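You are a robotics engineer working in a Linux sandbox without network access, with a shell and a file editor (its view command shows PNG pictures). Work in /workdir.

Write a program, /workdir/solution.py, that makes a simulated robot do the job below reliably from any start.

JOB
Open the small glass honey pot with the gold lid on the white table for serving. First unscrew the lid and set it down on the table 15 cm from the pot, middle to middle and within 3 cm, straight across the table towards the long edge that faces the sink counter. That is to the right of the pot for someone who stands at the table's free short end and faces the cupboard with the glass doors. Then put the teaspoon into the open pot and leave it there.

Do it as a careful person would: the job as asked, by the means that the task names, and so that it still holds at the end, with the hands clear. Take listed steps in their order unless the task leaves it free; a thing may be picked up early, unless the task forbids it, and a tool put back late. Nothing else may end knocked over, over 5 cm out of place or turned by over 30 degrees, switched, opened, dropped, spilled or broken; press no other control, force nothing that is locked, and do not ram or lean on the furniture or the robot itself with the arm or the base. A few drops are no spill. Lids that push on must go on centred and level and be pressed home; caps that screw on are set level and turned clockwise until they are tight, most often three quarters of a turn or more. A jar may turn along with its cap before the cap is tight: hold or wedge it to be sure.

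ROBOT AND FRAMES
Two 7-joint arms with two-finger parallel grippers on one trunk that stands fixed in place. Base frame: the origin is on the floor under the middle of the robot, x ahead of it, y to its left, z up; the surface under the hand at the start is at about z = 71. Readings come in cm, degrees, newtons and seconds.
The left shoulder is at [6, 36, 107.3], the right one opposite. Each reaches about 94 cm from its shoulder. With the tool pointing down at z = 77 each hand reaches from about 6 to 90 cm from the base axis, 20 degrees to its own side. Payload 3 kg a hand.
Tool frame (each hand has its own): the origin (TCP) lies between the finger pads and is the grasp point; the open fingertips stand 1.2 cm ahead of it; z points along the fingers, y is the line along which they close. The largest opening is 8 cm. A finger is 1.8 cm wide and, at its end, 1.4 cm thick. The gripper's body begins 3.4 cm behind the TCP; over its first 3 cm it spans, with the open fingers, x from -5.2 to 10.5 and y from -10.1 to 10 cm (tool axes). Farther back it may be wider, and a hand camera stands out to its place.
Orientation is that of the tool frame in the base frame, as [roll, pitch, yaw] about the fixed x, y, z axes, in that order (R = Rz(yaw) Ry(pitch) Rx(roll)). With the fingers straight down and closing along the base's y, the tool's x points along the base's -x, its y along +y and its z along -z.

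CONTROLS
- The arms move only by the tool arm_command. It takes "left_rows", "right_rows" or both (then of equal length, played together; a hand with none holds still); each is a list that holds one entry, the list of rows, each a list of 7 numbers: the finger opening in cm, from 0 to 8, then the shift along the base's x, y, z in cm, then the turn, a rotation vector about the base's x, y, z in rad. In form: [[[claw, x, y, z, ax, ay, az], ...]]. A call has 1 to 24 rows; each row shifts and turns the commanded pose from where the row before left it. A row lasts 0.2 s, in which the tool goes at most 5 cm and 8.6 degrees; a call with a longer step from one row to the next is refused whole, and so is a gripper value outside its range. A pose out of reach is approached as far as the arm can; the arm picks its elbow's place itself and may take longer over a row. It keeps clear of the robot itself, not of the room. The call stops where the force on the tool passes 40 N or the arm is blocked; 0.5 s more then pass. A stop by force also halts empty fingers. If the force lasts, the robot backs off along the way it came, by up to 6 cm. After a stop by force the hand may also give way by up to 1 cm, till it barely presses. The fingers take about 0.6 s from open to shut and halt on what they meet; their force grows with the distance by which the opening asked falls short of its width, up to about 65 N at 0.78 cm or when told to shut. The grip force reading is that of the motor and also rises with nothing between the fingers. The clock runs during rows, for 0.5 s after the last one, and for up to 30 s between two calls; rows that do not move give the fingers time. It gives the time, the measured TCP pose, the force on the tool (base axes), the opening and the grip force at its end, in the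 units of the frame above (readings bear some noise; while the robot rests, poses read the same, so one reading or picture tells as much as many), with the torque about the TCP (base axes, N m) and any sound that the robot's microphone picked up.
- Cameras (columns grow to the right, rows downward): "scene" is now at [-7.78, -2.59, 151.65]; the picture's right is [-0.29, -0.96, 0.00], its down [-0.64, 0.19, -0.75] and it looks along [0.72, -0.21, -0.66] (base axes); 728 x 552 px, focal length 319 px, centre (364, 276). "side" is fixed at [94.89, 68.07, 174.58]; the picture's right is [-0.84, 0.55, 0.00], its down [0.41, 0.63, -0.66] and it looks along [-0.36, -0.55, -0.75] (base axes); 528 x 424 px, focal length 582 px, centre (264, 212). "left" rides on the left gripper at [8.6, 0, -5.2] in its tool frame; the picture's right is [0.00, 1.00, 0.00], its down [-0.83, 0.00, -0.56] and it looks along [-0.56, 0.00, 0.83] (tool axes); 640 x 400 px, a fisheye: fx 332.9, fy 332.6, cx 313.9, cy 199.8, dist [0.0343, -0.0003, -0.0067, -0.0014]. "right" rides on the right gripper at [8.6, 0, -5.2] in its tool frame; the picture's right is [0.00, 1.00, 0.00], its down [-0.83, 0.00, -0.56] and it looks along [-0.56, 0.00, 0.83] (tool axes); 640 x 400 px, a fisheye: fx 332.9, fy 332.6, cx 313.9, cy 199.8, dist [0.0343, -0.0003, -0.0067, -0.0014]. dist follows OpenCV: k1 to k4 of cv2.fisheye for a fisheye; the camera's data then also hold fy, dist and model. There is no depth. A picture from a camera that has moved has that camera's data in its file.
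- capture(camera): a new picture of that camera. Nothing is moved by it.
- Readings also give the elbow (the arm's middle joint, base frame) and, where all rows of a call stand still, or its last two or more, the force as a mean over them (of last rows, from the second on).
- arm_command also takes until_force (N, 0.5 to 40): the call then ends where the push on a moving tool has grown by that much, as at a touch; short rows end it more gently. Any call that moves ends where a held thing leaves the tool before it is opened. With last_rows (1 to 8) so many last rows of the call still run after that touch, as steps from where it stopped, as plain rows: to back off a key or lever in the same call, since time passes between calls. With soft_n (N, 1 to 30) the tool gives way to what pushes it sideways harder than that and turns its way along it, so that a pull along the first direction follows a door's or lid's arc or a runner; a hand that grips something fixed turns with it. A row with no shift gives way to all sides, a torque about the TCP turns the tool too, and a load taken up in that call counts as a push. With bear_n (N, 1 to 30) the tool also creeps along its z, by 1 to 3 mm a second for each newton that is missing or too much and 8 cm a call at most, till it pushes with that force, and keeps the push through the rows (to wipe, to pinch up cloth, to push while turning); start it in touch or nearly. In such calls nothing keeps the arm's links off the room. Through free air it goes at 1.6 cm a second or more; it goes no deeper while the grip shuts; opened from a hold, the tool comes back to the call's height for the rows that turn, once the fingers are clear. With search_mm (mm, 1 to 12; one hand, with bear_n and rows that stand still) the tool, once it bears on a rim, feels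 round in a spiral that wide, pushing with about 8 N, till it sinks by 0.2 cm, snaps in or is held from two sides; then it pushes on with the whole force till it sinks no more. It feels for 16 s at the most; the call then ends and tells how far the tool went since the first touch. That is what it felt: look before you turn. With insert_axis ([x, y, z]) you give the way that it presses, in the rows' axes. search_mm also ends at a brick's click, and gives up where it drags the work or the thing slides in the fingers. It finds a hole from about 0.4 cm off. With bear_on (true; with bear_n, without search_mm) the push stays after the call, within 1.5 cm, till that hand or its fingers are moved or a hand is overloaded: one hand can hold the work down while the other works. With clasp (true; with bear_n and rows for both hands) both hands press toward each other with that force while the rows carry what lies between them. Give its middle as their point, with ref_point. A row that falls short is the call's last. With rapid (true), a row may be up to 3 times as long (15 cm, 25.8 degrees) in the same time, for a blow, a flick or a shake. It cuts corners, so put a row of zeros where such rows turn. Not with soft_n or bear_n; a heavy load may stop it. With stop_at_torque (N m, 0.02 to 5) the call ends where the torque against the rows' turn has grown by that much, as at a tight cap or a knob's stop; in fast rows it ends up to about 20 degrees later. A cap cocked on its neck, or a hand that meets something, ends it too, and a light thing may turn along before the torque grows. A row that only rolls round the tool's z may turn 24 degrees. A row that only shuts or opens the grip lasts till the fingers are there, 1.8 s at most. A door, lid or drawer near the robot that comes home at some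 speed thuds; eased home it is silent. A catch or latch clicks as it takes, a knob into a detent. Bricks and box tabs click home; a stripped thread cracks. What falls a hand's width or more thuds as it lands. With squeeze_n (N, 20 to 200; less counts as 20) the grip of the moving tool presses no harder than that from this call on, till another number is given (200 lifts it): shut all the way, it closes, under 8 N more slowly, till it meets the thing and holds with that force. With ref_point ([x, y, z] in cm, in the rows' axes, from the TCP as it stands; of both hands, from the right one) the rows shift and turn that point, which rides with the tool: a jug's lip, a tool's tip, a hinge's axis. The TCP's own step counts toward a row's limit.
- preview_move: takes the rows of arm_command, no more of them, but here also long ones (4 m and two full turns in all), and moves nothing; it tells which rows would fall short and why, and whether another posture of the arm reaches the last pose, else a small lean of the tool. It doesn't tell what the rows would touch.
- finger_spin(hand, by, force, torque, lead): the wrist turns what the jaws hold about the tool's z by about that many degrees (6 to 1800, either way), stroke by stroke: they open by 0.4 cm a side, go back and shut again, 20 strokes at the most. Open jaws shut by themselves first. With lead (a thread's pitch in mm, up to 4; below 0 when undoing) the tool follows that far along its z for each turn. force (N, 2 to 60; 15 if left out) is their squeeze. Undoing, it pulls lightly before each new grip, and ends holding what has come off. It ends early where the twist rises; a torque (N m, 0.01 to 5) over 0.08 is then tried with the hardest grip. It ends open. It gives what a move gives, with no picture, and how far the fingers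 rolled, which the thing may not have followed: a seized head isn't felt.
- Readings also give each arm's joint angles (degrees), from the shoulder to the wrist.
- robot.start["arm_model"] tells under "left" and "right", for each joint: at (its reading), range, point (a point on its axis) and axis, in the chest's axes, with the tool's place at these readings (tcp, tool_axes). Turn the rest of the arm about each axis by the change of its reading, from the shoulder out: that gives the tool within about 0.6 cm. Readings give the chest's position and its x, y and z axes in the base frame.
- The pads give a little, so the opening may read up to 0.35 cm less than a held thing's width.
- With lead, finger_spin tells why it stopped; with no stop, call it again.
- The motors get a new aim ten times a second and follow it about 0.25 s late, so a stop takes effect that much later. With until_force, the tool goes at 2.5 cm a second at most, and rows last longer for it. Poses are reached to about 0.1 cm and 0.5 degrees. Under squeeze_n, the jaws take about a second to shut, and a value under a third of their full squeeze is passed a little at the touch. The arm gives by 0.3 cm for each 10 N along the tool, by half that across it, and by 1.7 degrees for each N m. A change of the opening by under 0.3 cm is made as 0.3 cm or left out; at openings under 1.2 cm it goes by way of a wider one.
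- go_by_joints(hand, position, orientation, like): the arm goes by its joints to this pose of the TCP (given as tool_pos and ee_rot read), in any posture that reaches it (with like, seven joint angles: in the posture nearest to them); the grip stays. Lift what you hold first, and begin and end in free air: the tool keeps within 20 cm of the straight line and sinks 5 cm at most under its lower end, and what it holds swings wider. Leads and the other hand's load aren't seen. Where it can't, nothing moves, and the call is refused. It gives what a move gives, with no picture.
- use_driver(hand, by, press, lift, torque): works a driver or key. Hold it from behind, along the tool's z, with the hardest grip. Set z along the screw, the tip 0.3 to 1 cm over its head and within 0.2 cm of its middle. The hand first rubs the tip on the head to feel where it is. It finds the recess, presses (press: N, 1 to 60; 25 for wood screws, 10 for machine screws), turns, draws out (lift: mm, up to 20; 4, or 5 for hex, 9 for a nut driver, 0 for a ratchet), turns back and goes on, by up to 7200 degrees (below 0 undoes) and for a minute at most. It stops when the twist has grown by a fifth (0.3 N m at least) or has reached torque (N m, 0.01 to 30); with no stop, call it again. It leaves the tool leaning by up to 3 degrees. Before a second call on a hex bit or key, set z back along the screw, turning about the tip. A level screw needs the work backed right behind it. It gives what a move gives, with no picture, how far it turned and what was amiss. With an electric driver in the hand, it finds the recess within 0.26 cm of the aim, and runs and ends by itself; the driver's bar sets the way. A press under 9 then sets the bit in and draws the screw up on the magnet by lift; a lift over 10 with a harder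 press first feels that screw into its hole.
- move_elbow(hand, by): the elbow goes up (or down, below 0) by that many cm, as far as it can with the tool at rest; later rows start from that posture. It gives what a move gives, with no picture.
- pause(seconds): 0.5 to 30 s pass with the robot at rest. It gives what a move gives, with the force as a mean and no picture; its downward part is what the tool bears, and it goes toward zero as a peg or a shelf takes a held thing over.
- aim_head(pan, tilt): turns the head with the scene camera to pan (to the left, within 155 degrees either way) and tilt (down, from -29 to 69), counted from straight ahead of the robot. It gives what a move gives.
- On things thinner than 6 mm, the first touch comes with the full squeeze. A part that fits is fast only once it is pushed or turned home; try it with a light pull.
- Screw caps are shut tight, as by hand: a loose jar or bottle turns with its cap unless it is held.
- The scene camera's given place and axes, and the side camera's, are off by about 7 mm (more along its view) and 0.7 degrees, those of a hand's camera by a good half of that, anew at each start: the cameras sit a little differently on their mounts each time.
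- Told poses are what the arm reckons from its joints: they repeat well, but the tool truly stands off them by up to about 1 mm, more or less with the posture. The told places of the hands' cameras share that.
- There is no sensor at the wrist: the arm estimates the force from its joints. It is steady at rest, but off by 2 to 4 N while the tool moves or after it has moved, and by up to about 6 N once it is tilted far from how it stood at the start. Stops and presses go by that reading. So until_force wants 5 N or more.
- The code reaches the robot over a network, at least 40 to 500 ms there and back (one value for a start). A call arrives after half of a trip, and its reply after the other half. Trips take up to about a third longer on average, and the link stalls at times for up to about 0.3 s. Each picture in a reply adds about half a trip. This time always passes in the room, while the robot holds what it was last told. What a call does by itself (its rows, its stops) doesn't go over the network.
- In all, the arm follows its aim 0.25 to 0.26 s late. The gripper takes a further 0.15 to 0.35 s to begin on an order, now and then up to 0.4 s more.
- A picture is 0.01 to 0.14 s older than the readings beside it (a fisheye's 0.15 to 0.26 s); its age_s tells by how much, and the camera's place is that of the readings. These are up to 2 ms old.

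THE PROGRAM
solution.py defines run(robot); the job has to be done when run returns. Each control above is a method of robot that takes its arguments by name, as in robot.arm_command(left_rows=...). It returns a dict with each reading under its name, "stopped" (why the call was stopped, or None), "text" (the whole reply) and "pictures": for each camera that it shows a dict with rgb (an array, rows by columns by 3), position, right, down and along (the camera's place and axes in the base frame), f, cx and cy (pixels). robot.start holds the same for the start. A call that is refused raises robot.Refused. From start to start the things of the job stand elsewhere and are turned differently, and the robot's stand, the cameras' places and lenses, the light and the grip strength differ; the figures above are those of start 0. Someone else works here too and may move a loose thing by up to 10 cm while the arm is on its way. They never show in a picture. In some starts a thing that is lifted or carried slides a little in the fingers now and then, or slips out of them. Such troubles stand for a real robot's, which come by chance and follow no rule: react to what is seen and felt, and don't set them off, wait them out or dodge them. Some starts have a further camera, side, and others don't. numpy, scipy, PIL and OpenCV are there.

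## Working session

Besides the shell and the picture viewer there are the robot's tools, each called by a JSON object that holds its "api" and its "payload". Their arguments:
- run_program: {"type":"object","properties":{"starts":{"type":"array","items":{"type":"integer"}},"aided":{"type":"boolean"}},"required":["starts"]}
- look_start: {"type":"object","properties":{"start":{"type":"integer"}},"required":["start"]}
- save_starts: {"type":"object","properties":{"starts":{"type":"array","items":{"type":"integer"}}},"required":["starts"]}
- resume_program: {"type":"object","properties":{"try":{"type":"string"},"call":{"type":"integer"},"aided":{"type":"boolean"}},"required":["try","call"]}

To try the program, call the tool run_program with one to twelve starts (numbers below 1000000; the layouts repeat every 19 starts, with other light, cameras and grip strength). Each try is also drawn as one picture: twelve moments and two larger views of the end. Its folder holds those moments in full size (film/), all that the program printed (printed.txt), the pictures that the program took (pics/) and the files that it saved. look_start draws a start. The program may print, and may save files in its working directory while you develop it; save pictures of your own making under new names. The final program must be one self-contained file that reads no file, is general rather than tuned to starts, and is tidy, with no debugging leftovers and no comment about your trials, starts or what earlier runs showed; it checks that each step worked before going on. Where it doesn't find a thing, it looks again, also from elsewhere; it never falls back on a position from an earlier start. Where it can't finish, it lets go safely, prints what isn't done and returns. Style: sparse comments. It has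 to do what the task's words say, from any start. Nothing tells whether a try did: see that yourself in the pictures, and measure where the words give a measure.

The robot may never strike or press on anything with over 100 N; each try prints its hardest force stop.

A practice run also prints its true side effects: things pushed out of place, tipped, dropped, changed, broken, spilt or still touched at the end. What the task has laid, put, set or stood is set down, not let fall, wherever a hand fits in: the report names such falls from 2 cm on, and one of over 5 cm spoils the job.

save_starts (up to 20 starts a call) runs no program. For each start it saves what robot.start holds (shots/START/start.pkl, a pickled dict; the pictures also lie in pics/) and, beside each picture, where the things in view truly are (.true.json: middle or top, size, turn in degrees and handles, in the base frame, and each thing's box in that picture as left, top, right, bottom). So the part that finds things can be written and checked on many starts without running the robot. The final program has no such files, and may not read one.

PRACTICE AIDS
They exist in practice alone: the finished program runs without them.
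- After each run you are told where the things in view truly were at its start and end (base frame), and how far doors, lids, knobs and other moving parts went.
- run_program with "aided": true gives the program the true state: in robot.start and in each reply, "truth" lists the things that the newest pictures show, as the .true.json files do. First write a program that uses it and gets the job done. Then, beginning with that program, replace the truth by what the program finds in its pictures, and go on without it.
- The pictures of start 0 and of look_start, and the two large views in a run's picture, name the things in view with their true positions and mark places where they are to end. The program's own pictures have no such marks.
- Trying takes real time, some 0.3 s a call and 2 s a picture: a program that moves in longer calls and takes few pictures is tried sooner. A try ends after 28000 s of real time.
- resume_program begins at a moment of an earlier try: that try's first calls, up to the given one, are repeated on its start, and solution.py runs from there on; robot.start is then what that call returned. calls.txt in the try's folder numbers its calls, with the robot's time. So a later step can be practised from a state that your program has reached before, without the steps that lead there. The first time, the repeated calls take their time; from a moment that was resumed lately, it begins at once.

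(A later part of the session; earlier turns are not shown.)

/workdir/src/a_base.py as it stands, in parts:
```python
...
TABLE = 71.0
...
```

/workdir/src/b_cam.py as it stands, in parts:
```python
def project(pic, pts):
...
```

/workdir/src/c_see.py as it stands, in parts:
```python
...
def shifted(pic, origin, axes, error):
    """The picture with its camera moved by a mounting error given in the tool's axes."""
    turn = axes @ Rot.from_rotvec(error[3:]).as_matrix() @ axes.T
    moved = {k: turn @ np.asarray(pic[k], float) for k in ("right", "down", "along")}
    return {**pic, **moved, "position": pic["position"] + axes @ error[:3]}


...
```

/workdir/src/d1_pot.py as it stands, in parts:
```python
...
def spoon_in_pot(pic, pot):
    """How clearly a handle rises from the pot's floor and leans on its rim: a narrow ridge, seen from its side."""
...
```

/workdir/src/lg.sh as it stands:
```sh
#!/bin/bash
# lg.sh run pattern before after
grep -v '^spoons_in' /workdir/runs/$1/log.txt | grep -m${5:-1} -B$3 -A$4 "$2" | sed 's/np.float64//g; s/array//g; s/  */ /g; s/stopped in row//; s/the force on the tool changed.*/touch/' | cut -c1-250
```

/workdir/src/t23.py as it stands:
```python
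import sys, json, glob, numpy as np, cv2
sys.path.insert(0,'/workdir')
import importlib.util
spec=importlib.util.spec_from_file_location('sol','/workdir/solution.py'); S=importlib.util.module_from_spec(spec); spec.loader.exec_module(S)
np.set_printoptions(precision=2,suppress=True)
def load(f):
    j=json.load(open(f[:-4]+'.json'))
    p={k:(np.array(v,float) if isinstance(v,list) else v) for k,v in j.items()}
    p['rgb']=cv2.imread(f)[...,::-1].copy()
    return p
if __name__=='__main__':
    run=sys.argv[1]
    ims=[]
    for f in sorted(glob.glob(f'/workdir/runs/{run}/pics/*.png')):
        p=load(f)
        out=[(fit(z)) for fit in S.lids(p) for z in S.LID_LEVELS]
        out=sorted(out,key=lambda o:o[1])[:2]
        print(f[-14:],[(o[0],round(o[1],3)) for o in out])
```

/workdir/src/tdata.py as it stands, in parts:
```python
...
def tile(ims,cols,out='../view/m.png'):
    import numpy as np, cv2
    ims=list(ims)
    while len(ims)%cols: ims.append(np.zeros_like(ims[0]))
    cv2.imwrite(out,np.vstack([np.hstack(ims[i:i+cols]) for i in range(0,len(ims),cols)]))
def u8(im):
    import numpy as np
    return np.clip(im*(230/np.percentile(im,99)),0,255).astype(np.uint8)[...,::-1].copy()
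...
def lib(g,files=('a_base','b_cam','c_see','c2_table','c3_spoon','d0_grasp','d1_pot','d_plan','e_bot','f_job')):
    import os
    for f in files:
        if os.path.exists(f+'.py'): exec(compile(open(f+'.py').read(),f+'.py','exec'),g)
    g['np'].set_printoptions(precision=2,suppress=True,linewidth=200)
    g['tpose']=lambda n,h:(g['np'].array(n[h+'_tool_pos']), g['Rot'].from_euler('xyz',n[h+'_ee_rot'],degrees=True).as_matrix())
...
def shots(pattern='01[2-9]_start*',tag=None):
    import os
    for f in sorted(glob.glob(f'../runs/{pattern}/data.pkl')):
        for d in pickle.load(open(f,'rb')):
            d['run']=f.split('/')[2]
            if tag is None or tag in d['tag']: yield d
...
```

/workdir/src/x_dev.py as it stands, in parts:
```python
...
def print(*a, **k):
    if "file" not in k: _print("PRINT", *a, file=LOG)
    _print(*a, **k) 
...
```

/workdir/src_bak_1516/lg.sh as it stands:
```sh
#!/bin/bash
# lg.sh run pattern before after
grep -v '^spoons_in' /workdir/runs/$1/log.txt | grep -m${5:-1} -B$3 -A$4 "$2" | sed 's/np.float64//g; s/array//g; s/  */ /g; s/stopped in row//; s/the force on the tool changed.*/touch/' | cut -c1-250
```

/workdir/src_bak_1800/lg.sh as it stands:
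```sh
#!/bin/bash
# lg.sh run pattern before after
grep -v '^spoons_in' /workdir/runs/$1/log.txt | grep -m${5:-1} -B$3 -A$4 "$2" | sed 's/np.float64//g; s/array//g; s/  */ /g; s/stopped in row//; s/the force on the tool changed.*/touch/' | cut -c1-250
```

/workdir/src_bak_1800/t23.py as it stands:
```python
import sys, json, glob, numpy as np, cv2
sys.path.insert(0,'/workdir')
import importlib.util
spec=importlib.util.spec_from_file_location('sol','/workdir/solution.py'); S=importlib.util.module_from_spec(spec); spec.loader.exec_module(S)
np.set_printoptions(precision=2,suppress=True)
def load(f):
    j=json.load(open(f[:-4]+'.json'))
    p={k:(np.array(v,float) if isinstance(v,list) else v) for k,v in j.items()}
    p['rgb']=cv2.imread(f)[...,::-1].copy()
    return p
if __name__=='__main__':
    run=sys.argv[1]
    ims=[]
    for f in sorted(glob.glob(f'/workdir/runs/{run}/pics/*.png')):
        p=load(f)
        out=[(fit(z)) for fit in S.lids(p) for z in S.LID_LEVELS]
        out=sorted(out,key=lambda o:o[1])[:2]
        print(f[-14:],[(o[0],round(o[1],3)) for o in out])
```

{"api": "run_program", "payload": {"starts": [1013,1007,3045,4001,4002,4003,4004,4005,4006,4007,4008,4009], "aided": true}}

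```text
start 1013: the program ran to its end; ended at 271 s after 156 calls; force stops 0; side effects: none; picture: runs/024_start1013/film.png
truly, at the start (base frame, cm): honey jar middle [73.7, 18.3, 75.8], turned -135.0 degrees; lid middle [73.7, 18.3, 80.2], turned -135.0 degrees; teaspoon middle [73.4, -5.1, 71.7], turned -26.0 degrees; honey jar top [73.7, 18.3, 71.4], turned -135.0 degrees
truly, at the end (base frame, cm): honey jar middle [73.5, 18.3, 75.8], turned -135.0 degrees; lid middle [62.6, 7.2, 71.7], turned 166.0 degrees; work table top [126.2, -39.2, 71.0], turned -135.0 degrees; teaspoon middle [73.9, 19.9, 78.2], turned -115.0 degrees; honey jar top [73.5, 18.3, 71.4], turned -135.0 degrees
Done.

start 1007: the program ran to its end; ended at 274 s after 161 calls; force stops 0; side effects: none; picture: runs/024_start1007/film.png
truly, at the start (base frame, cm): honey jar middle [60.2, 8.1, 75.8], turned -135.0 degrees; lid middle [60.2, 8.1, 80.2], turned -135.0 degrees; work table top [119.2, -39.2, 71.0], turned -135.0 degrees; teaspoon middle [77.6, 2.8, 71.7], turned 83.0 degrees; honey jar top [60.2, 8.1, 71.4], turned -135.0 degrees; plastic cup middle [82.0, -31.0, 76.0], turned -135.0 degrees; plastic cup middle [87.6, -22.5, 76.0], turned -95.0 degrees
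truly, at the end (base frame, cm): honey jar middle [60.2, 8.1, 75.8], turned -135.0 degrees; lid middle [49.6, -2.5, 71.7], turned 168.0 degrees; teaspoon middle [58.8, 7.6, 78.2], turned 16.0 degrees; honey jar top [60.2, 8.1, 71.4], turned -135.0 degrees
Done.

start 3045: the program ran to its end; ended at 1120 s after 648 calls; force stops 0; side effects: none; picture: runs/024_start3045/film.png
truly, at the start (base frame, cm): honey jar middle [85.8, 0.1, 75.8], turned -135.0 degrees; lid middle [85.8, 0.1, 80.2], turned -135.0 degrees; work table top [119.2, -39.2, 71.0], turned -135.0 degrees; teaspoon middle [56.3, 9.2, 71.7], turned 48.0 degrees; honey jar top [85.8, 0.1, 71.4], turned -135.0 degrees
truly, at the end (base frame, cm): honey jar middle [85.8, 0.1, 75.8], turned -131.0 degrees; lid middle [75.3, -10.3, 71.7], turned 133.0 degrees; work table top [119.2, -39.2, 71.0], turned -135.0 degrees; teaspoon middle [84.3, -0.5, 78.3], turned 18.0 degrees; honey jar top [85.8, 0.1, 71.4], turned -131.0 degrees
Looking again: stopped in row 9 (left hand): the held thing left the tool; the commanded pose is now the measured one
Looking again: the teaspoon is nowhere to be seen
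Looking again: the teaspoon is nowhere to be seen
Looking again: the teaspoon is nowhere to be seen
Not done: putting the teaspoon into the pot

start 4001: the program ran to its end; ended at 211 s after 130 calls; force stops 0; side effects: none; picture: runs/024_start4001/film.png
truly, at the start (base frame, cm): honey jar middle [74.8, -5.4, 75.8], turned -135.0 degrees; lid middle [74.8, -5.4, 80.2], turned -135.0 degrees; work table top [126.2, -39.2, 71.0], turned -135.0 degrees; teaspoon middle [82.6, 31.0, 71.7], turned 70.0 degrees; honey jar top [74.8, -5.4, 71.4], turned -135.0 degrees; plastic cup middle [90.7, -32.7, 76.0], turned -135.0 degrees; plastic cup middle [96.4, -24.3, 76.0], turned -95.0 degrees
truly, at the end (base frame, cm): honey jar middle [74.8, -5.3, 75.8], turned -135.0 degrees; lid middle [64.1, -16.1, 71.7], turned 164.0 degrees; work table top [126.2, -39.2, 71.0], turned -135.0 degrees; teaspoon middle [74.9, -6.8, 78.1], turned 91.0 degrees; honey jar top [74.8, -5.3, 71.4], turned -135.0 degrees
Done.

start 4002: the program ran to its end; ended at 320 s after 188 calls; force stops 0; side effects: none; picture: runs/024_start4002/film.png
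truly, at the start (base frame, cm): honey jar middle [75.0, 24.0, 75.8], turned -135.0 degrees; lid middle [75.0, 24.0, 80.2], turned -135.0 degrees; teaspoon middle [87.7, 18.8, 71.7], turned -58.0 degrees; honey jar top [75.0, 24.0, 71.4], turned -135.0 degrees; plastic cup middle [91.9, -26.9, 76.0], turned -95.0 degrees; plastic cup middle [86.3, -35.4, 76.0], turned -135.0 degrees
truly, at the end (base frame, cm): honey jar middle [75.0, 23.9, 75.8], turned -134.0 degrees; lid middle [64.3, 13.5, 71.7], turned 168.0 degrees; work table top [122.7, -42.8, 71.0], turned -135.0 degrees; teaspoon middle [74.4, 22.5, 78.2], turned 76.0 degrees; honey jar top [75.0, 23.9, 71.4], turned -134.0 degrees
Done.

start 4003: the program ran to its end; ended at 302 s after 152 calls; force stops 0; side effects: none; picture: runs/024_start4003/film.png
truly, at the start (base frame, cm): honey jar middle [75.0, 7.6, 75.8], turned -135.0 degrees; lid middle [75.0, 7.6, 80.2], turned -135.0 degrees; teaspoon middle [85.7, 26.0, 71.7], turned -108.0 degrees; honey jar top [75.0, 7.6, 71.4], turned -135.0 degrees; plastic cup middle [87.1, -22.1, 76.0], turned -95.0 degrees; plastic cup middle [81.5, -30.5, 76.0], turned -135.0 degrees; plastic cup middle [96.3, -17.1, 76.0], turned -55.0 degrees; jug lid middle [100.5, -35.5, 88.2], turned -35.0 degrees
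truly, at the end (base frame, cm): honey jar middle [75.0, 7.6, 75.8], turned -135.0 degrees; lid middle [64.4, -3.1, 71.7], turned 163.0 degrees; work table top [122.7, -42.8, 71.0], turned -135.0 degrees; teaspoon middle [76.3, 8.5, 78.2], turned -138.0 degrees; honey jar top [75.0, 7.6, 71.4], turned -135.0 degrees
Done.

start 4004: the program ran to its end; ended at 358 s after 201 calls; force stops 0; side effects: none; picture: runs/024_start4004/film.png
truly, at the start (base frame, cm): honey jar middle [72.1, -3.7, 75.8], turned -135.0 degrees; lid middle [72.1, -3.7, 80.2], turned -135.0 degrees; teaspoon middle [82.7, 1.6, 71.7], turned 125.0 degrees; honey jar top [72.1, -3.7, 71.4], turned -135.0 degrees; plastic cup middle [90.5, -45.3, 76.0], turned -135.0 degrees
truly, at the end (base frame, cm): honey jar middle [72.0, -3.8, 75.8], turned -135.0 degrees; lid middle [61.4, -14.0, 71.7], turned 105.0 degrees; work table top [122.7, -42.8, 71.0], turned -135.0 degrees; teaspoon middle [71.4, -5.2, 78.2], turned 57.0 degrees; honey jar top [72.0, -3.8, 71.4], turned -135.0 degrees
Done.

start 4005: the program ran to its end; ended at 220 s after 134 calls; force stops 1, the hardest at 40 N; side effects: none; picture: runs/024_start4005/film.png
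truly, at the start (base frame, cm): honey jar middle [70.6, -0.2, 75.8], turned -135.0 degrees; lid middle [70.6, -0.2, 80.2], turned -135.0 degrees; teaspoon middle [92.4, -17.3, 71.7], turned 19.0 degrees; honey jar top [70.6, -0.2, 71.4], turned -135.0 degrees
truly, at the end (base frame, cm): honey jar middle [70.5, -0.3, 75.8], turned -135.0 degrees; lid middle [59.9, -10.7, 71.7], turned 106.0 degrees; teaspoon middle [70.0, 1.3, 78.3], turned -57.0 degrees; honey jar top [70.5, -0.3, 71.4], turned -135.0 degrees
Done.

start 4006: the program ran to its end; ended at 282 s after 158 calls; force stops 0; side effects: none; picture: runs/024_start4006/film.png
truly, at the start (base frame, cm): honey jar middle [90.4, 16.4, 75.8], turned -135.0 degrees; lid middle [90.4, 16.4, 80.2], turned -135.0 degrees; work table top [122.7, -42.8, 71.0], turned -135.0 degrees; teaspoon middle [70.4, 11.4, 71.7], turned 76.0 degrees; honey jar top [90.4, 16.4, 71.4], turned -135.0 degrees
truly, at the end (base frame, cm): honey jar middle [90.4, 16.3, 75.8], turned -135.0 degrees; lid middle [80.2, 5.7, 71.7], turned 135.0 degrees; work table top [122.7, -42.8, 71.0], turned -135.0 degrees; teaspoon middle [91.3, 15.2, 78.1], turned 124.0 degrees; honey jar top [90.4, 16.3, 71.4], turned -135.0 degrees
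Done.

start 4007: the program ran to its end; ended at 289 s after 161 calls; force stops 0; side effects: none; picture: runs/024_start4007/film.png
truly, at the start (base frame, cm): honey jar middle [64.9, 1.7, 75.8], turned -90.0 degrees; lid middle [64.9, 1.7, 80.2], turned -90.0 degrees; teaspoon middle [76.7, 4.1, 71.7], turned 77.0 degrees; honey jar top [64.9, 1.7, 71.4], turned -90.0 degrees
truly, at the end (base frame, cm): honey jar middle [64.9, 1.7, 75.8], turned -90.0 degrees; lid middle [64.7, -13.3, 71.7], turned -148.0 degrees; work table top [122.0, -18.5, 71.0], turned -90.0 degrees; teaspoon middle [64.9, 0.2, 78.2], turned 90.0 degrees; honey jar top [64.9, 1.7, 71.4], turned -90.0 degrees
Done.

start 4008: the program ran to its end; ended at 220 s after 135 calls; force stops 0; side effects: none; picture: runs/024_start4008/film.png
truly, at the start (base frame, cm): honey jar middle [62.1, -1.4, 75.8], turned -90.0 degrees; lid middle [62.1, -1.4, 80.2], turned -90.0 degrees; work table top [127.0, -13.5, 71.0], turned -90.0 degrees; teaspoon middle [57.4, 12.7, 71.7], turned -12.0 degrees; honey jar top [62.1, -1.4, 71.4], turned -90.0 degrees; funnel middle [77.7, 7.0, 77.2], turned 0.0 degrees
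truly, at the end (base frame, cm): honey jar middle [61.9, -1.3, 75.8], turned -90.0 degrees; lid middle [62.1, -16.3, 71.7], turned 142.0 degrees; work table top [127.0, -13.5, 71.0], turned -90.0 degrees; teaspoon middle [60.5, -0.6, 78.2], turned -25.0 degrees; honey jar top [61.9, -1.3, 71.4], turned -90.0 degrees
Done.

start 4009: the program ran to its end; ended at 261 s after 160 calls; force stops 0; side effects: none; picture: runs/024_start4009/film.png
truly, at the start (base frame, cm): honey jar middle [60.2, 8.1, 75.8], turned -135.0 degrees; lid middle [60.2, 8.1, 80.2], turned -135.0 degrees; work table top [119.1, -39.2, 71.0], turned -135.0 degrees; teaspoon middle [77.6, 2.8, 71.7], turned 83.0 degrees; honey jar top [60.2, 8.1, 71.4], turned -135.0 degrees; plastic cup middle [82.0, -31.0, 76.0], turned -135.0 degrees; plastic cup middle [87.6, -22.6, 76.0], turned -95.0 degrees; plastic cup middle [96.8, -17.6, 76.0], turned -55.0 degrees; jug lid middle [101.0, -36.0, 88.2], turned -35.0 degrees
truly, at the end (base frame, cm): honey jar middle [60.1, 8.1, 75.8], turned -135.0 degrees; lid middle [49.4, -2.8, 71.7], turned 165.0 degrees; work table top [119.1, -39.2, 71.0], turned -135.0 degrees; teaspoon middle [59.0, 7.1, 78.2], turned 40.0 degrees; honey jar top [60.1, 8.1, 71.4], turned -135.0 degrees
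Done.
```

```bash
cd /workdir/src; ./lg.sh 024_start3045 'held thing left' 22 75 | cut -c1-220; echo; grep -n 'spoon_in_pot' ../runs/024_start3045/log.txt | cut -c1-100
```

```text
spoon_near (0.1s) -> ((([56.02, 9.04, 48. ]), (0.6737093578099551)), ([56.3, 9.2, 71.7, 48. , 0. ]))
spoon_near (0.1s) -> ((([55.92, 8.99, 48. ]), (0.6668128678766582)), ([56.3, 9.2, 71.7, 48. , 0. ]))
spoon_near (0.1s) -> ((([ 55.04, 8.15, -120. ]), (0.32702157676339927)), ([56.3, 9.2, 71.7, 48. , 0. ]))
spoon_near (0.1s) -> ((([ 76.27, -14.71, 130. ]), (0.31801080337311727)), ([56.3, 9.2, 71.7, 48. , 0. ]))
 94 178s arm_c right n2 [ 58.01 9.2 92.68 179.9 15.7 ] w 8.01 F [ 0.5 1. -0.9] q [35. 41. 5. 78. 7. 74. 36.]
 95 180s arm_c right n4 [ 58. 9.22 100.93 179.9 15.7 ] w 8.01 F [ 0.4 0.5 -1. ] q [35. 37. 5. 72. 7. 83. 38.]
 96 183s go_by right n [ 39.98 -43.97 105.97 179.8 0.1 ] w 8.01 F [-0.2 0.9 -1.1] q [ -6. -36. -7. 154. -5. 62. -9.]
 97 186s go_by left n [ 53.32 5.99 100.97 48.11 35. ] w 8.01 F [-0.5 1. 0.2] q [ 52. 7. -11. 122. -41. 58. -66.]
 98 186s previ left n10 [
begin (0.0s) -> left cost 1.7 0 [[53.3, 6.0, 81.5, 48.0, 35.0], [53.3, 6.0, 72.5, 48.0, 35.0], [53.3, 6.0, 75.5, 48.0, 35.0], [53.3, 6.0, 75.5, 48.0, 35.0], [56.6, 5.5, 90.0, 85.5, -10.0], [85.8, 0.9, 94.1, 123.0, -55.0]
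 99 188s arm_c left n1 [ 53.33 6.06 101. 48.16 35. ] w 2.58 F [-0.5 0.7 0.1] q [ 52. 7. -11. 122. -41. 58. -66.]
 100 190s arm_c left n7 [53.32 6.06 81.47 48.06 35.1 ] w 2.58 F [-0.6 1.2 0.2] q [ 50. 29. -12. 122. -50. 40. -50.]
 101 190s captu left
spoon_near (0.1s) -> ((([56.42, 9.44, 48. ]), (0.7037204041613321)), ([56.3, 9.2, 71.7, 48. , 0. ]))
 102 192s arm_c left n2 [53.68 6.46 75.49 47.9 35. ] w 2.58 F [-1.6 0.4 0.5] q [ 51. 38. -14. 119. -52. 35. -46.]
 103 192s captu left
spoon_near (0.1s) -> ((([56.42, 9.44, 48. ]), (0.6730962028625038)), ([56.3, 9.2, 71.7, 48. , 0. ]))
 104 193s arm_c left n1 [53.73 6.38 73.86 48.04 34.9 ] w 2.58 F [-1.3 0.3 0.8] q [ 51. 40. -14. 117. -52. 34. -44.]
 105 197s arm_c left n17 [53.73 6.39 72.51 48. 34.9 ] w 2.58 F [ 0.2 -0.5 1.4] q [ 51. 42. -14. 116. -53. 33. -43.] STOP  14 (left hand): touch
 106 198s arm_c left n1 [53.74 6.4 72.51 47.94 34.9 ] w 0.66 F [ 0.4 -0.1 1.4] q [ 51. 42. -14. 116. -53. 33. -43.]
 107 199s arm_c left n2 [53.67 6.42 75.51 48. 34.8 ] w 0.66 F [-0.6 1. -1.9] q [ 51. 38. -13. 118. -52. 35. -46.]
 108 200s arm_c left n1 [53.26 6.05 75.48 47.97 35.2 ] w 0.66 F [ 0.3 1.6 -0.9] q [ 51. 38. -13. 118. -52. 36. -45.]
 109 203s arm_c left n9 [ 56.66 5.52 90.03 85.6 -10.1 ] w 0.0 F [1.2 1.2 0.3] q [ 18. 20. 12. 122. 9. 35. -72.] STOP  9 (left hand): the held thing left the tool; the commanded pose is now the measured one
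PRINT Looking again:  9 (left hand): the held thing left the tool; the commanded pose is now the measured one
 110 204s arm_c left n1 [ 56.66 5.5 90.01 85.5 -10. ] w 1.8 F [1.2 1. 0.2] q [ 18. 20. 12. 122. 9. 35. -73.]
 111 206s arm_c left n2 [ 56.65 5.52 92.04 85.52 -10. ] w 1.8 F [ 0.8 -0.2 -0.2] q [ 18. 17. 12. 121. 9. 38. -72.]
 112 207s arm_c left n4 [ 56.63 5.51 100.99 85.6 -10. ] w 1.8 F [ 0.9 -0.6 0.9] q [ 17. 9. 13. 118. 9. 50. -71.]
 113 210s go_by left n [ 39.96 43.99 106.01 180.1 -0.2 ] w 1.8 F [1.9 0.1 0.8] q [ -6. -36. -7. 154. -4. 61. -9.]
 114 215s go_by right n [ 73.86 -3.71 101. 29.9 15.5 ] w 8.01 F [ 1. -0.8 0.4] q [ 22. 32. 3. 87. -1. 46. -184.]
 115 215s previ right n1 
begin (0.0s) -> right cost 1.4 3 [[81.0, -4.1, 96.7, 30.0, 15.5]]
 116 216s arm_c right n3 [80.99 -4.08 96.74 29.83 15.4 ] w 8.01 F [-0.9 1.7 -0.7] q [ 20. 48. 4. 65. -1. 51. -187.]
 117 216s captu right
lid_in (0.0s) -> (([ 75.25, -10.07, 71.68]), ([ 75.3, -10.3, 71.7, 133. , 0. ]))
pot_near (0.3s) -> ((([85.9 , 0.14]), (0.7077950332179951)), ([ 85.8, 0.1, 75.8, -131. , 0. ]))
 118 218s arm_c right n2 [81.03 -4.12 98.61 29.8 15.5 ] w 8.01 F [0.9 0.9 0.2] q [ 20. 47. 4. 64. -1. 53. -187.]
 119 220s arm_c right n3 [ 73.81 -3.71 101.11 29.8 15.6 ] w 8.01 F [-0.1 1.3 0.2] q [ 23. 31. 3. 87. -0. 46. -184.]
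 120 225s go_by right n [ 39.99 -44.01 105.99 180. 0.1 ] w 8.01 F [ 1.4 0.3 -0.1] q [ -6. -36. -6. 154. -4. 62. -10.]
 121 228s go_by left n [ 58.1 8.57 101.01 150.15 15.6 ] w 1.8 F [ 1. -0.6 0.1] q [27. 19. 1. 99. -1. 77. -1.]
 122 228s previ left n1 [
begin (0.0s) -> left cost 0.8 15 [[58.1, 8.5, 90.7, 150.0, 15.5]]
 123 231s arm_c left n1 [ 58.07 8.48 101.01 150.15 15.7 ] w 8.01 F [ 0.9 -0.6 0. ] q [27. 20. 1. 99. -1. 77. -1.]
 124 232s arm_c left n3 [ 58.04 8.53 90.76 150.08 15.4 ] w 8.01 F [ 0.9 -0.8 1.1] q [ 26. 26. 2. 104. -1. 64. -1.]
 125 232s captu left
spoon_near (0.1s) -> ((([ 56.52, 3.12, -81. ]), (0.7019461938553789)), ([ 57. , 2. , 71.8, -83. , 176. ]))
spoon_near (0.1s) -> ((([40.74, 5.98, 55. ]), (0.31650521995929287)), ([ 57. , 2. , 71.8, -83. , 176. ]))
spoon_near (0.1s) -> ((([57. , 2.22, 98. ]), (0.28957131333658287)), ([ 57. , 2. , 71.8, -83. , 176. ]))
spoon_near (0.1s) -> ((([ 43.99, 9.5 , -144. ]), (0.2577036945208864)), ([ 57. , 2. , 71.8, -83. , 176. ]))
 126 235s arm_c left n2 [ 58.07 8.58 92.68 150.1 15.4 ] w 8.01 F [ 0.7 -0.6 -1.3] q [ 26. 25. 2. 104. -1. 67. -1.]
 127 236s arm_c left n4 [ 58.01 8.49 101.04 150.05 15.4 ] w 8.01 F [ 0.3 -1. -0.9] q [26. 19. 2. 99. -1. 77. -1.]
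 128 239s go_by left n [ 55.89 7.14 100.99 279.09 34.9 ] w 8.01 F [ 0. -0.1 4.2] q [ 18. 3. 8. 130. 50. 37. 86.]
 129 239s previ left n10 
begin (0.0s) -> left cost 1.9 0 [[55.9, 7.1, 81.5, -81.0, 35.0], [55.9, 7.1, 72.5, -81.0, 35.0], [55.9, 7.1, 75.5, -81.0, 35.0], [55.9, 7.1, 75.5, -81.0, 35.0], [58.8, 6.4, 90.0, -118.5, -10.0], [85.4, -0.1, 94.1, -156.0
 130 242s arm_c left n1 [ 55.89 7.14 101. -81.11 34.8 ] w 2.61 F [ 0. -0.1 4.3] q [ 18. 3. 8. 130. 50. 37. 86.]
 131 244s arm_c left n7 [ 55.91 7.14 81.48 -80.83 35. ] w 2.61 F [-0.9 -0.3 3.2] q [ 10. 29. 19. 125. 73. 20. 56.]
 132 244s captu left
spoon_near (0.1s) -> ((([ 57.12, 2.42, -84. ]), (0.624394421558476)), ([ 57. , 2. , 71.8, -83. , 176. ]))
 133 245s arm_c left n3 [ 56.66 6.43 75.48 -84.27 35.2 ] w 2.61 F [ 0.2 -0.3 3.9] q [ 10. 39. 19. 118. 73. 19. 50.]
 134 245s captu left
spoon_near (0.1s) -> ((([ 57.02, 2.62, -83. ]), (0.5640045061004658)), ([ 57. , 2. , 71.8, -83. , 176. ]))
 135 247s arm_c left n1 [ 56.47 6.66 73.86 -82.81 35.3 ] w 2.61 F [2.1 1.1 3.9] q [ 9. 42. 20. 117. 77. 17. 45.]
 136 250s arm_c left n17 [ 56.53 6.68 72.52 -82.86 34.7 ] w 2.61 F [-0.8 -0.4 4.6] q [ 10. 44. 20. 116. 77. 17. 46.] STOP  13 (left hand): touch
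 137 252s arm_c left n1 [ 56.53 6.67 72.52 -82.91 34.7 ] w 0.81 F [-0.9 -0.6 4.5] q [ 10. 44. 20. 116. 77. 17. 46.]
 138 253s arm_c left n2 [ 56.49 6.62 75.53 -82.76 35.2 ] w 0.81 F [ 0.5 -1.1 1.8] q [ 10. 39. 20. 119. 75. 18. 49.]
 139 254s arm_c left n1 [ 55.91 7.2 75.48 -81.5 34.6 ] w 0.81 F [ 0.6 -1. 3.4] q [ 9. 38. 20. 120. 77. 17. 48.]
 140 256s arm_c left n9 [ 58.81 6.39 89.93 -118.12 -9.7 ] w 0.81 F [ 0.6 -0.5 -0.8] q [ 48. 24. -18. 115. -4. 43. 96.]
 141 259s arm_c left n10 [ 85.32 -0.14 94.06 -156.32 -55. ] w 0.81 F [-0.5 1.2 1.3] q [ 46. 64. -31. 57. -33. 37. 85.]
 142 259s captu left
spoon_held (0.4s) -> (([0.5, 5. ]), (0.6630419858001597))
 143 261s arm_c left n1 [ 85.34 -0.13 93.92 -155.85 -50. ] w 0.81 F [-1.4 0.9 1. ] q [ 43. 64. -26. 54. -30. 40. 80.]
 144 264s arm_c left n9 [ 85.32 -0.12 89.66 -155.88 -50. ] w 0.81 F [-1. 0.4 1.7] q [ 43. 68. -27. 53. -30. 38. 82.]
 145 264s captu left
pot_near (0.1s) -> ((([86.05, 0.09]), (0.43174289811476996)), ([ 85.8, 0.1, 75.8, -131. , 0. ]))
 146 267s arm_c left n13 [ 85.34 -0.11 83.28 -156.17 -50.2 ] w 0.81 F [-1.2 1.5 0.6] q [ 41. 77. -27. 46. -30. 38. 84.]
 147 269s arm_c left n1 [ 85.33 -0.11 83.28 -156.17 -50.2 ] w 2.01 F [-1.1 1.6 0.7] q [ 41. 77. -27. 46. -30. 38. 84.]
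 148 270s arm_c left n2 [ 83.94 -0.71 84.5 -156.17 -50.2 ] w 2.01 F [-0.8 0.9 1.4] q [ 44. 72. -28. 54. -31. 36. 87.]
 149 272s arm_c left n6 [ 73.99 -0.64 101.02 -156.18 -49.9 ] w 2.01 F [-1.9 0.5 0.3] q [ 61. 39. -35. 90. -39. 36. 90.]
 150 275s go_by left n [ 39.98 44.03 106. -180.1 -0.1 ] w 2.01 F [ 0.8 -0.5 1.2] q [ -6. -36. -7. 154. -4. 62. -10.]
 151 279s go_by right n [ 74. -2.07 100.95 329.8 15.4 ] w 8.01 F [ 1.8 0.7 -1.7] q [ 31. 38. -3. 75. -13. 60. -115.]
 152 279s previ right n1 
begin (0.0s) -> right cost 1.4 33 [[80.7, -2.3, 96.7, 330.0, 15.5]]
 153 281s arm_c right n2 [ 80.66 -2.35 96.79 330.23 15.6 ] w 8.01 F [ 0.8 -0.1 -1. ] q [ 28. 56. -3. 50. -12. 66. -119.]
 154 281s captu right
lid_in (0.0s) -> (([ 75.35, -10.23, 71.68]), ([ 75.3, -10.3, 71.7, 133. , 0. ]))
pot_near (0.2s) -> ((([86. , 0.14]), (0.5936717756977461)), ([ 85.8, 0.1, 75.8, -131. , 0. ]))
spoon_in_pot (0.1s) -> ((0.3175019201713777), ([84.3, -0.5, 78.3, 18. , 81. ]))
 155 284s arm_c right n2 [ 80.63 -2.34 98.68 330.23 15.6 ] w 8.01 F [ 0.1 -0.9 -0.2] q [ 28. 56. -2. 48. -12. 68. -120.]
 156 285s arm_c right n3 [ 73.93 -2.13 100.99 330.2 15.7 ] w 8.01 F [ 0.2 0.1 -0.3] q [ 31. 37. -2. 76. -14. 59. -115.]
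 157 288s go_by right n [ 39.94 -44.01 106.01 180. 0. ] w 8.01 F [ 1.4 0.7 -1. ] q [ -6. -36. -7. 154. -5. 62. -9.]
 158 291s go_by left n [ 73.83 5.13 101.01 149.82 -10.4 ] w 2.01 F [0.3 1.3 1.9] q [22. 33. 3. 84. -1. 53. -6.]
 159 291s previ left n1 [
begin (0.0s) -> left cost 2.7 17 [[76.8, 5.4, 100.5, 150.0, -10.5]]
 160 293s arm_c left n1 [ 73.83 5.18 101.03 149.8 -10.5 ] w 8.01 F [0.1 1.1 1.8] q [22. 33. 3. 84. -1. 53. -6.]
 161 295s arm_c left n1 [ 76.86 5.51 100.52 150.32 -10.7 ] w 8.01 F [0.7 1.1 0.2] q [21. 39. 2. 75. -0. 56. -6.]
 162 295s captu left
spoon_in_pot (0.1s) -> ((0.20757763112465416), ([84.3, -0.5, 78.3, 18. , 81. ]))
 163 299s go_by left n [ 39.99 43.94 106.04 179.8 0.1 ] w 8.01 F [ 2.1 -1.1 1. ] q [ -5. -36. -8. 154. -5. 62. -9.]
 164 303s go_by right n [ 73.84 -4.96 101.14 210.18 -10.6 ] w 8.01 F [ 1.5 1.3 -0.2] q [23. 33. 2. 83. 0. 53. -6.]

207:spoon_in_pot (0.1s) -> (np.float64(0.3175019201713777), array([84.3, -0.5, 78.3, 18. , 81. ]))
217:spoon_in_pot (0.1s) -> (np.float64(0.20757763112465416), array([84.3, -0.5, 78.3, 18. , 81. ]))
224:spoon_in_pot (0.1s) -> (np.float64(0.2885875522398109), array([84.3, -0.5, 78.3, 18. , 81. ]))
231:spoon_in_pot (0.1s) -> (np.float64(0.2785940437243941), array([84.3, -0.5, 78.3, 18. , 81. ]))
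238:spoon_in_pot (0.1s) -> (np.float64(0.290332706081121), array([84.3, -0.5, 78.3, 18. , 81. ]))
244:spoon_in_pot (0.1s) -> (np.float64(0.39200169477843194), array([84.3, -0.5, 78.3, 18. , 81. ]))
501:spoon_in_pot (0.1s) -> (np.float64(0.43613225679464923), array([84.3, -0.5, 78.3, 18. , 81. ]))
510:spoon_in_pot (0.1s) -> (np.float64(0.4124183985104289), array([84.3, -0.5, 78.3, 18. , 81. ]))
516:spoon_in_pot (0.1s) -> (np.float64(0.3859887518165757), array([84.3, -0.5, 78.3, 18. , 81. ]))
523:spoon_in_pot (0.1s) -> (np.float64(0.2817344590433698), array([84.3, -0.5, 78.3, 18. , 81. ]))
530:spoon_in_pot (0.1s) -> (np.float64(0.29104540370695525), array([84.3, -0.5, 78.3, 18. , 81. ]))
537:spoon_in_pot (0.1s) -> (np.float64(0.2727619758649618), array([84.3, -0.5, 78.3, 18. , 81. ]))
797:spoon_in_pot (0.1s) -> (np.float64(0.4306978506962461), array([84.3, -0.5, 78.3, 18. , 81. ]))
806:spoon_in_pot (0.1s) -> (np.float64(0.4694028617908767), array([84.3, -0.5, 78.3, 18. , 81. ]))
813:spoon_in_pot (0.1s) -> (np.float64(0.46510159137052215), array([84.3, -0.5, 78.3, 18. , 81. ]))
820:spoon_in_pot (0.1s) -> (np.float64(0.38229399127303826), array([84.3, -0.5, 78.3, 18. , 81. ]))
827:spoon_in_pot (0.1s) -> (np.float64(0.48045586983258), array([84.3, -0.5, 78.3, 18. , 81. ]))
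834:spoon_in_pot (0.1s) -> (np.float64(0.27159348048100773), array([84.3, -0.5, 78.3, 18. , 81. ]))
```

```bash
cd /workdir/src; grep -n STOP ../runs/024_start4005/log.txt | cut -c1-300;  ./lg.sh 024_start4005 '40 N' 14 8 | cut -c1-220
```

```text
95:    73 122s arm_c right n18 [ 59.9  -10.84  72.62 -90.34 -25.1 ] w 5.81 F [ 1.1 -1.3  0.9] q [  22.   43.    2.  113.   60.   25. -121.] STOP stopped in row 17 (right hand): the force on the tool changed by as much as was asked; the commanded pose now 
137:    103 170s arm_c right n18 [ 88.8  -18.59  72.72  19.37  35.  ] w 2.65 F [-1.7 -0.2  0.2] q [  -5.   82.   26.   54.  -42.   15. -170.] STOP stopped in row 11 (right hand): the force on the tool passed its limit at 40 N (the readings are from after th
spoon_near (0.1s) -> ((([110.14, -25.08, -76. ]), (0.37561936748457486)), ([ 92.4, -17.3, 71.7, 19. , 0. ]))
 93 154s arm_c right n2 [ 83.68 -22.38 96.48 210.05 -10.3 ] w 7.99 F [ 0.3 -0.3 0.6] q [ 8. 45. 2. 69. 2. 56. -22.]
 94 156s arm_c right n5 [ 71.48 -19.16 101.07 210.12 -10.8 ] w 7.99 F [-1.1 -0.5 0.4] q [ 11. 20. 4. 103. 2. 46. -18.]
 95 160s go_by right n [ 72.47 -15. 101. 378.8 35. ] w 7.99 F [-0.1 1.4 1.3] q [ -18. 23. 35. 115. -37. 13. -154.]
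 96 160s previ right n11 
begin (0.0s) -> right cost 3.0 0 [[89.0, -18.3, 81.5, 19.0, 35.0], [89.0, -18.3, 72.5, 19.0, 35.0], [89.0, -18.3, 75.5, 19.0, 35.0], [81.4, -10.6, 75.5, -17.0, 35.0], [76.2, -5.6, 90.0, -44.0, -10.0], [71.0, -0.6, 94.1, 
 97 162s arm_c right n1 [ 72.46 -14.98 100.99 18.9 35. ] w 2.65 F [-0.2 1.3 1.3] q [ -18. 23. 35. 115. -37. 13. -154.]
 98 164s arm_c right n9 [ 88.9 -18.2 81.53 19.1 34.9 ] w 2.65 F [-1.4 -0.3 0.1] q [ -7. 69. 27. 66. -42. 18. -167.]
 99 164s captu right
spoon_near (0.1s) -> ((([ 92.28, -17.12, 22. ]), (0.6831584983029387)), ([ 92.4, -17.3, 71.7, 19. , 0. ]))
 100 166s arm_c right n3 [ 88.56 -18.7 75.43 21.69 34.8 ] w 2.65 F [-0.5 0.1 0.7] q [ -7. 78. 28. 60. -42. 15. -172.]
 101 166s captu right
spoon_near (0.1s) -> ((([ 92.58, -17.22, 19. ]), (0.7322150528678266)), ([ 92.4, -17.3, 71.7, 19. , 0. ]))
 102 167s arm_c right n1 [ 88.83 -18.54 73.97 19.34 35.6 ] w 2.65 F [-0.7 1. 0. ] q [ -5. 80. 25. 57. -42. 14. -169.]
 103 170s arm_c right n18 [ 88.8 -18.59 72.72 19.37 35. ] w 2.65 F [-1.7 -0.2 0.2] q [ -5. 82. 26. 54. -42. 15. -170.] STOP  11 (right hand): the force on the tool passed its limit at 40 N (the readings are from after th
 104 171s arm_c right n1 [ 88.8 -18.59 72.75 19.37 35. ] w 0.68 F [-0.8 -0.4 0.5] q [ -5. 82. 26. 54. -42. 15. -170.]
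 105 172s arm_c right n2 [ 88.75 -18.58 75.41 18.87 34.9 ] w 0.68 F [-0.8 -0.7 -1.2] q [ -6. 77. 25. 59. -42. 15. -168.]
 106 174s arm_c right n6 [ 81.4 -10.72 75.44 -17.07 35.1 ] w 0.68 F [-0.5 -0.1 -0.7] q [ 26. 63. -9. 75. -44. 20. -100.]
 107 177s arm_c right n8 [ 76.23 -5.58 89.96 -43.65 -10. ] w 0.68 F [ 0.8 -1. 0.1] q [ 11. 56. 19. 58. -7. 71. -112.]
 108 179s arm_c right n8 [ 71. -0.52 94.14 -71.26 -55.1 ] w 0.68 F [ 1.3 -1.8 2. ] q [ -8. 53. 38. 79. 30. 61. -107.]
 109 179s captu right
spoon_held (0.4s) -> (([ 0.05, -1. ]), (0.5835381737758976))
 110 180s arm_c right n1 [ 71.04 -0.63 93.27 -70.78 -55.7 ] w 0.68 F [ 0.8 -1.7 2. ] q [ -9. 54. 38. 79. 30. 61. -109.]
```

```bash
cd /workdir/src; cat > t30.py <<'EOF'
from tdata import *
import sys
lib(globals())
A=[d for d in shots(sys.argv[1],sys.argv[2])][int(sys.argv[3]):int(sys.argv[4])]
ims=[]
for d in A:
    pic=d['pic']; pot=d['truth']['honey jar'][:2]
    c=project(pic,np.append(pot,TABLE+8)).astype(int)
    im=np.pad(u8(pic['rgb']),((100,100),(100,100),(0,0)))[c[1]:c[1]+200,c[0]:c[0]+200]
    im=cv2.resize(im,None,fx=2,fy=2,interpolation=cv2.INTER_CUBIC)
    cv2.putText(im,f"{d['run'][9:]} {d['n']} {spoon_in_pot(pic,pot):.2f}",(5,15),0,0.5,(0,255,0),1)
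    ims.append(im)
tile(ims,4)
EOF
python t30.py 024_start3045 views_of_pot 0 12
```

```text
(no output)
```

View /workdir/view/m.png

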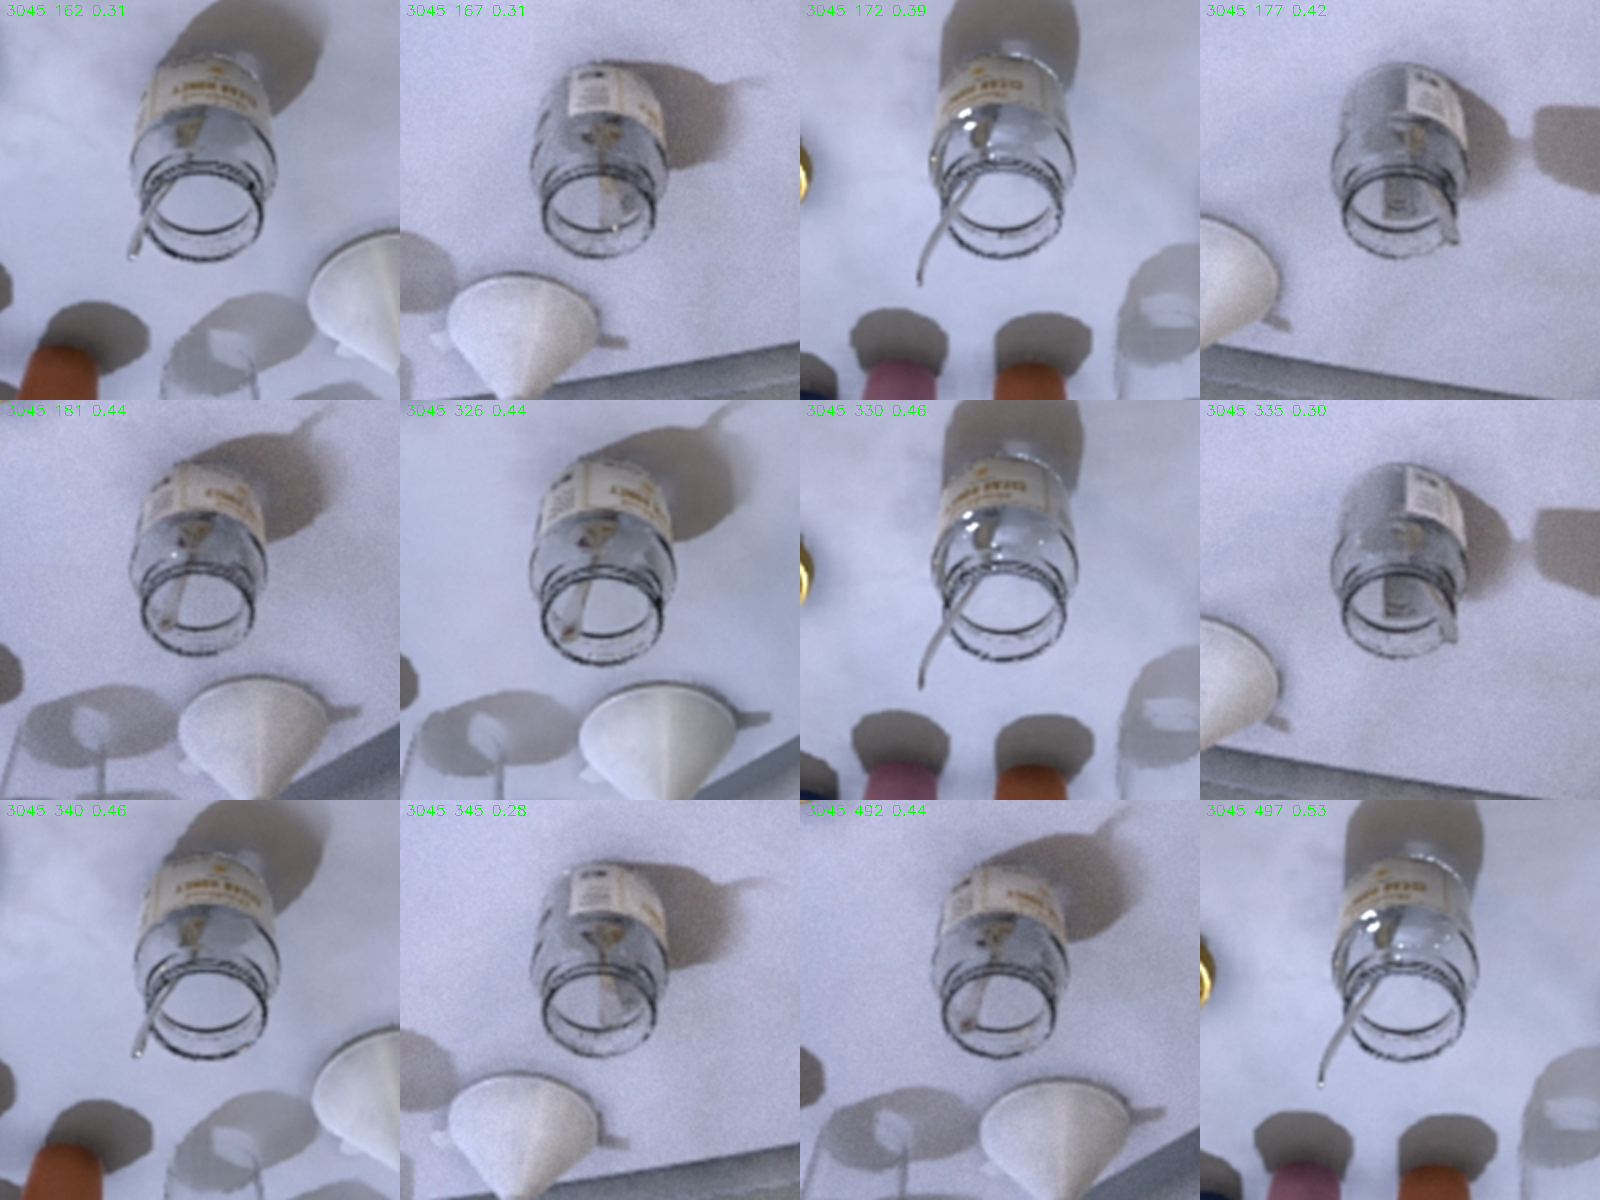

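```bash
cd /workdir/runs; for f in 01[2-7]_start*/log.txt 024_start*/log.txt; do grep -B1 -E 'STOP.*held thing left|PRINT.*(lost its hold|slipped)' $f | grep -v '^--' | grep -v PRINT | sed "s#^#${f%/*} #; s/  */ /g" | cut -c1-110; done; ls -d 0* | cut -c1-3 | uniq -c
```

```text
013_start2 155 249s arm_c right n1 [ 69.57 0.08 72.52 -60.1 34.7 ] w 0.65 F [-2.5 0. -0.4] q [ 42. 67. -8. 67.
013_start2 156 251s arm_c right n3 [ 69.57 0.05 76.42 -60.02 35.2 ] w 0.0 F [-1.4 -0.4 -0.4] q [ 42. 62. -8. 7
013_start9 102 185s arm_c left n1 [ 79.5 13.09 72.52 -28.11 35.2 ] w 0.65 F [-2.4 1. 0. ] q [ -2. 68. 16. 81. 
013_start9 103 186s arm_c left n3 [ 79.46 13.03 76.51 -28. 35. ] w 0.0 F [-1.4 0.6 -0.2] q [ -4. 62. 20. 86. -
014_start2 130 222s arm_c right n8 [ 70.4 -1.98 74.69 119.95 47.9 ] w 0.6 F [ 0.4 -0.5 0.7] q [16. 70. 2. 60. 
014_start2 131 222s arm_c right n1 [ 70.39 -2.01 74.43 119.93 47.9 ] w 0.0 F [-1.1 0. 1.3] q [16. 70. 2. 60. 4
015_start25 129 237s arm_c right n3 [ 69.73 -3.49 76.46 -26.29 34.6 ] w 0.67 F [ 1.9 -0.6 -0.1] q [ 44. 52. -1
015_start25 130 240s arm_c right n9 [ 66.72 -2.63 88.72 -56.59 -2.9 ] w 0.0 F [ 2.5 -0.8 -0.9] q [ 21. 38. 9. 
015_start35 105 218s arm_c left n1 [ 70.16 -18.61 72.59 -0.11 34.8 ] w 5.78 F [-0.7 -0.7 -0.6] q [ 39. 81. 8. 
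015_start35 106 219s arm_c left n1 [ 70.32 -18.69 74.64 -0.13 35.2 ] w 4.78 F [-1.5 -1.5 0.2] q [ 39. 78. 8. 4
015_start35 154 314s arm_c left n3 [69.34 7.67 76.48 75.7 35.3 ] w 0.68 F [-0.3 0.6 0.7] q [ 37. 58. -8. 77. -
015_start35 155 316s arm_c left n8 [76.62 10.81 86.6 92.09 3.7 ] w 0.0 F [ 0.1 0.6 -0.6] q [ 17. 51. 4. 71. -8
016_start19 142 250s arm_c right n24 [ 66.04 -5.41 88.04 177.4 -0.8 ] w 0.64 F [-1.2 -0.6 0.7] q [ 38. 35. -13
016_start19 143 254s arm_c right n18 [ 76.69 -1.76 73.16 443.76 34.7 ] w 0.0 F [0.7 0.4 0.1] q [24. 68. -3. 66
016_start19 205 360s arm_c right n1 [76.22 -2.51 72.57 83.93 35. ] w 0.62 F [-0.1 -0.2 0. ] q [25. 67. -4. 68.
016_start19 206 362s arm_c right n3 [76.19 -2.46 76.45 83.93 35. ] w 0.0 F [-0.3 -0.6 -1.8] q [25. 62. -5. 72.
016_start22 128 224s arm_c left n3 [ 88.24 29.57 76.44 -47.04 34.9 ] w 0.68 F [ 1.6 1.7 -0.4] q [ 5. 69. -5. 6
016_start22 129 226s arm_c left n9 [ 80.74 29.91 88.74 -84.01 -3. ] w 0.0 F [-1.2 0.4 -0.6] q [ 21. 51. -24. 7
016_start28 72 129s arm_c right n6 [ 63.69 -22.58 84.12 -60.02 -25.1 ] w 5.78 F [ 2. 1.4 -1.6] q [ 3. 32. 6. 1
016_start28 73 131s arm_c right n6 [ 63.89 -22.61 74.02 -59.96 -25.2 ] w 1.24 F [ 1.5 1. -0.4] q [ 3. 44. 6. 1
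016_start36 105 178s arm_c left n6 [ 46.95 -7.94 84.5 270.37 47.9 ] w 0.42 F [-0.1 2.5 -0.7] q [ 27. 28. 18. 1
016_start36 106 179s arm_c left n6 [ 46.98 -7.85 79.4 269.8 47.9 ] w 0.0 F [-0.3 2.2 -0.4] q [ 27. 35. 17. 119
017_start19 137 216s arm_c left n1 [74.49 -4.61 75.56 31. 35.2 ] w 0.67 F [-0.8 1.1 0.5] q [ 42. 68. -11. 64. 
017_start19 138 218s arm_c left n7 [73.74 -3.87 82.81 30.68 12.3 ] w 0.0 F [0.7 0.6 0. ] q [ 29. 59. 5. 65. -2
024_start3045 108 200s arm_c left n1 [53.26 6.05 75.48 47.97 35.2 ] w 0.66 F [ 0.3 1.6 -0.9] q [ 51. 38. -13. 
024_start3045 109 203s arm_c left n9 [ 56.66 5.52 90.03 85.6 -10.1 ] w 0.0 F [1.2 1.2 0.3] q [ 18. 20. 12. 122
      1 002
      1 003
     10 004
      9 005
      1 006
      6 007
      8 008
      5 009
     10 010
      9 011
      1 012
      9 013
     11 014
     12 015
     12 016
     12 017
     12 018
     12 019
     12 024
```

```bash
cd /workdir/runs/018_start1007; cat printed.txt; ls pics/*.png | wc -l; cd ../../src; cat > t31.py <<'EOF'
from t23 import *
from tdata import tile,u8
run=sys.argv[1]
fs=[f for f in sorted(glob.glob(f'/workdir/runs/{run}/pics/*.png')) if 'scene' not in f and 'side' not in f]
ims=[]
for f in fs:
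    p=load(f)
    if p['position'][2]<float(sys.argv[2]):
        im=u8(p['rgb']); cv2.putText(im,f[-13:-4]+str(p['position']),(5,15),0,0.6,(0,255,0),2); ims.append(cv2.resize(im,None,fx=.62,fy=.62,interpolation=cv2.INTER_AREA))
print(len(ims)); tile(ims[int(sys.argv[3]):int(sys.argv[4])],4)
EOF
python t31.py 018_start1007 88 2 22
```

```text
Looking again: the teaspoon is not where it lay
Looking again: the teaspoon is not in the jaws as it should be
Looking again: the right hand has lost its hold
Looking again: something lies under the fingers
Looking again: something lies under the fingers
Looking again: something lies under the fingers
Looking again: stopped in row 2 (right hand): the held thing left the tool; the commanded pose is now the measured one
Looking again: stopped in row 2 (right hand): the held thing left the tool; the commanded pose is now the measured one
Done.
57
14
```

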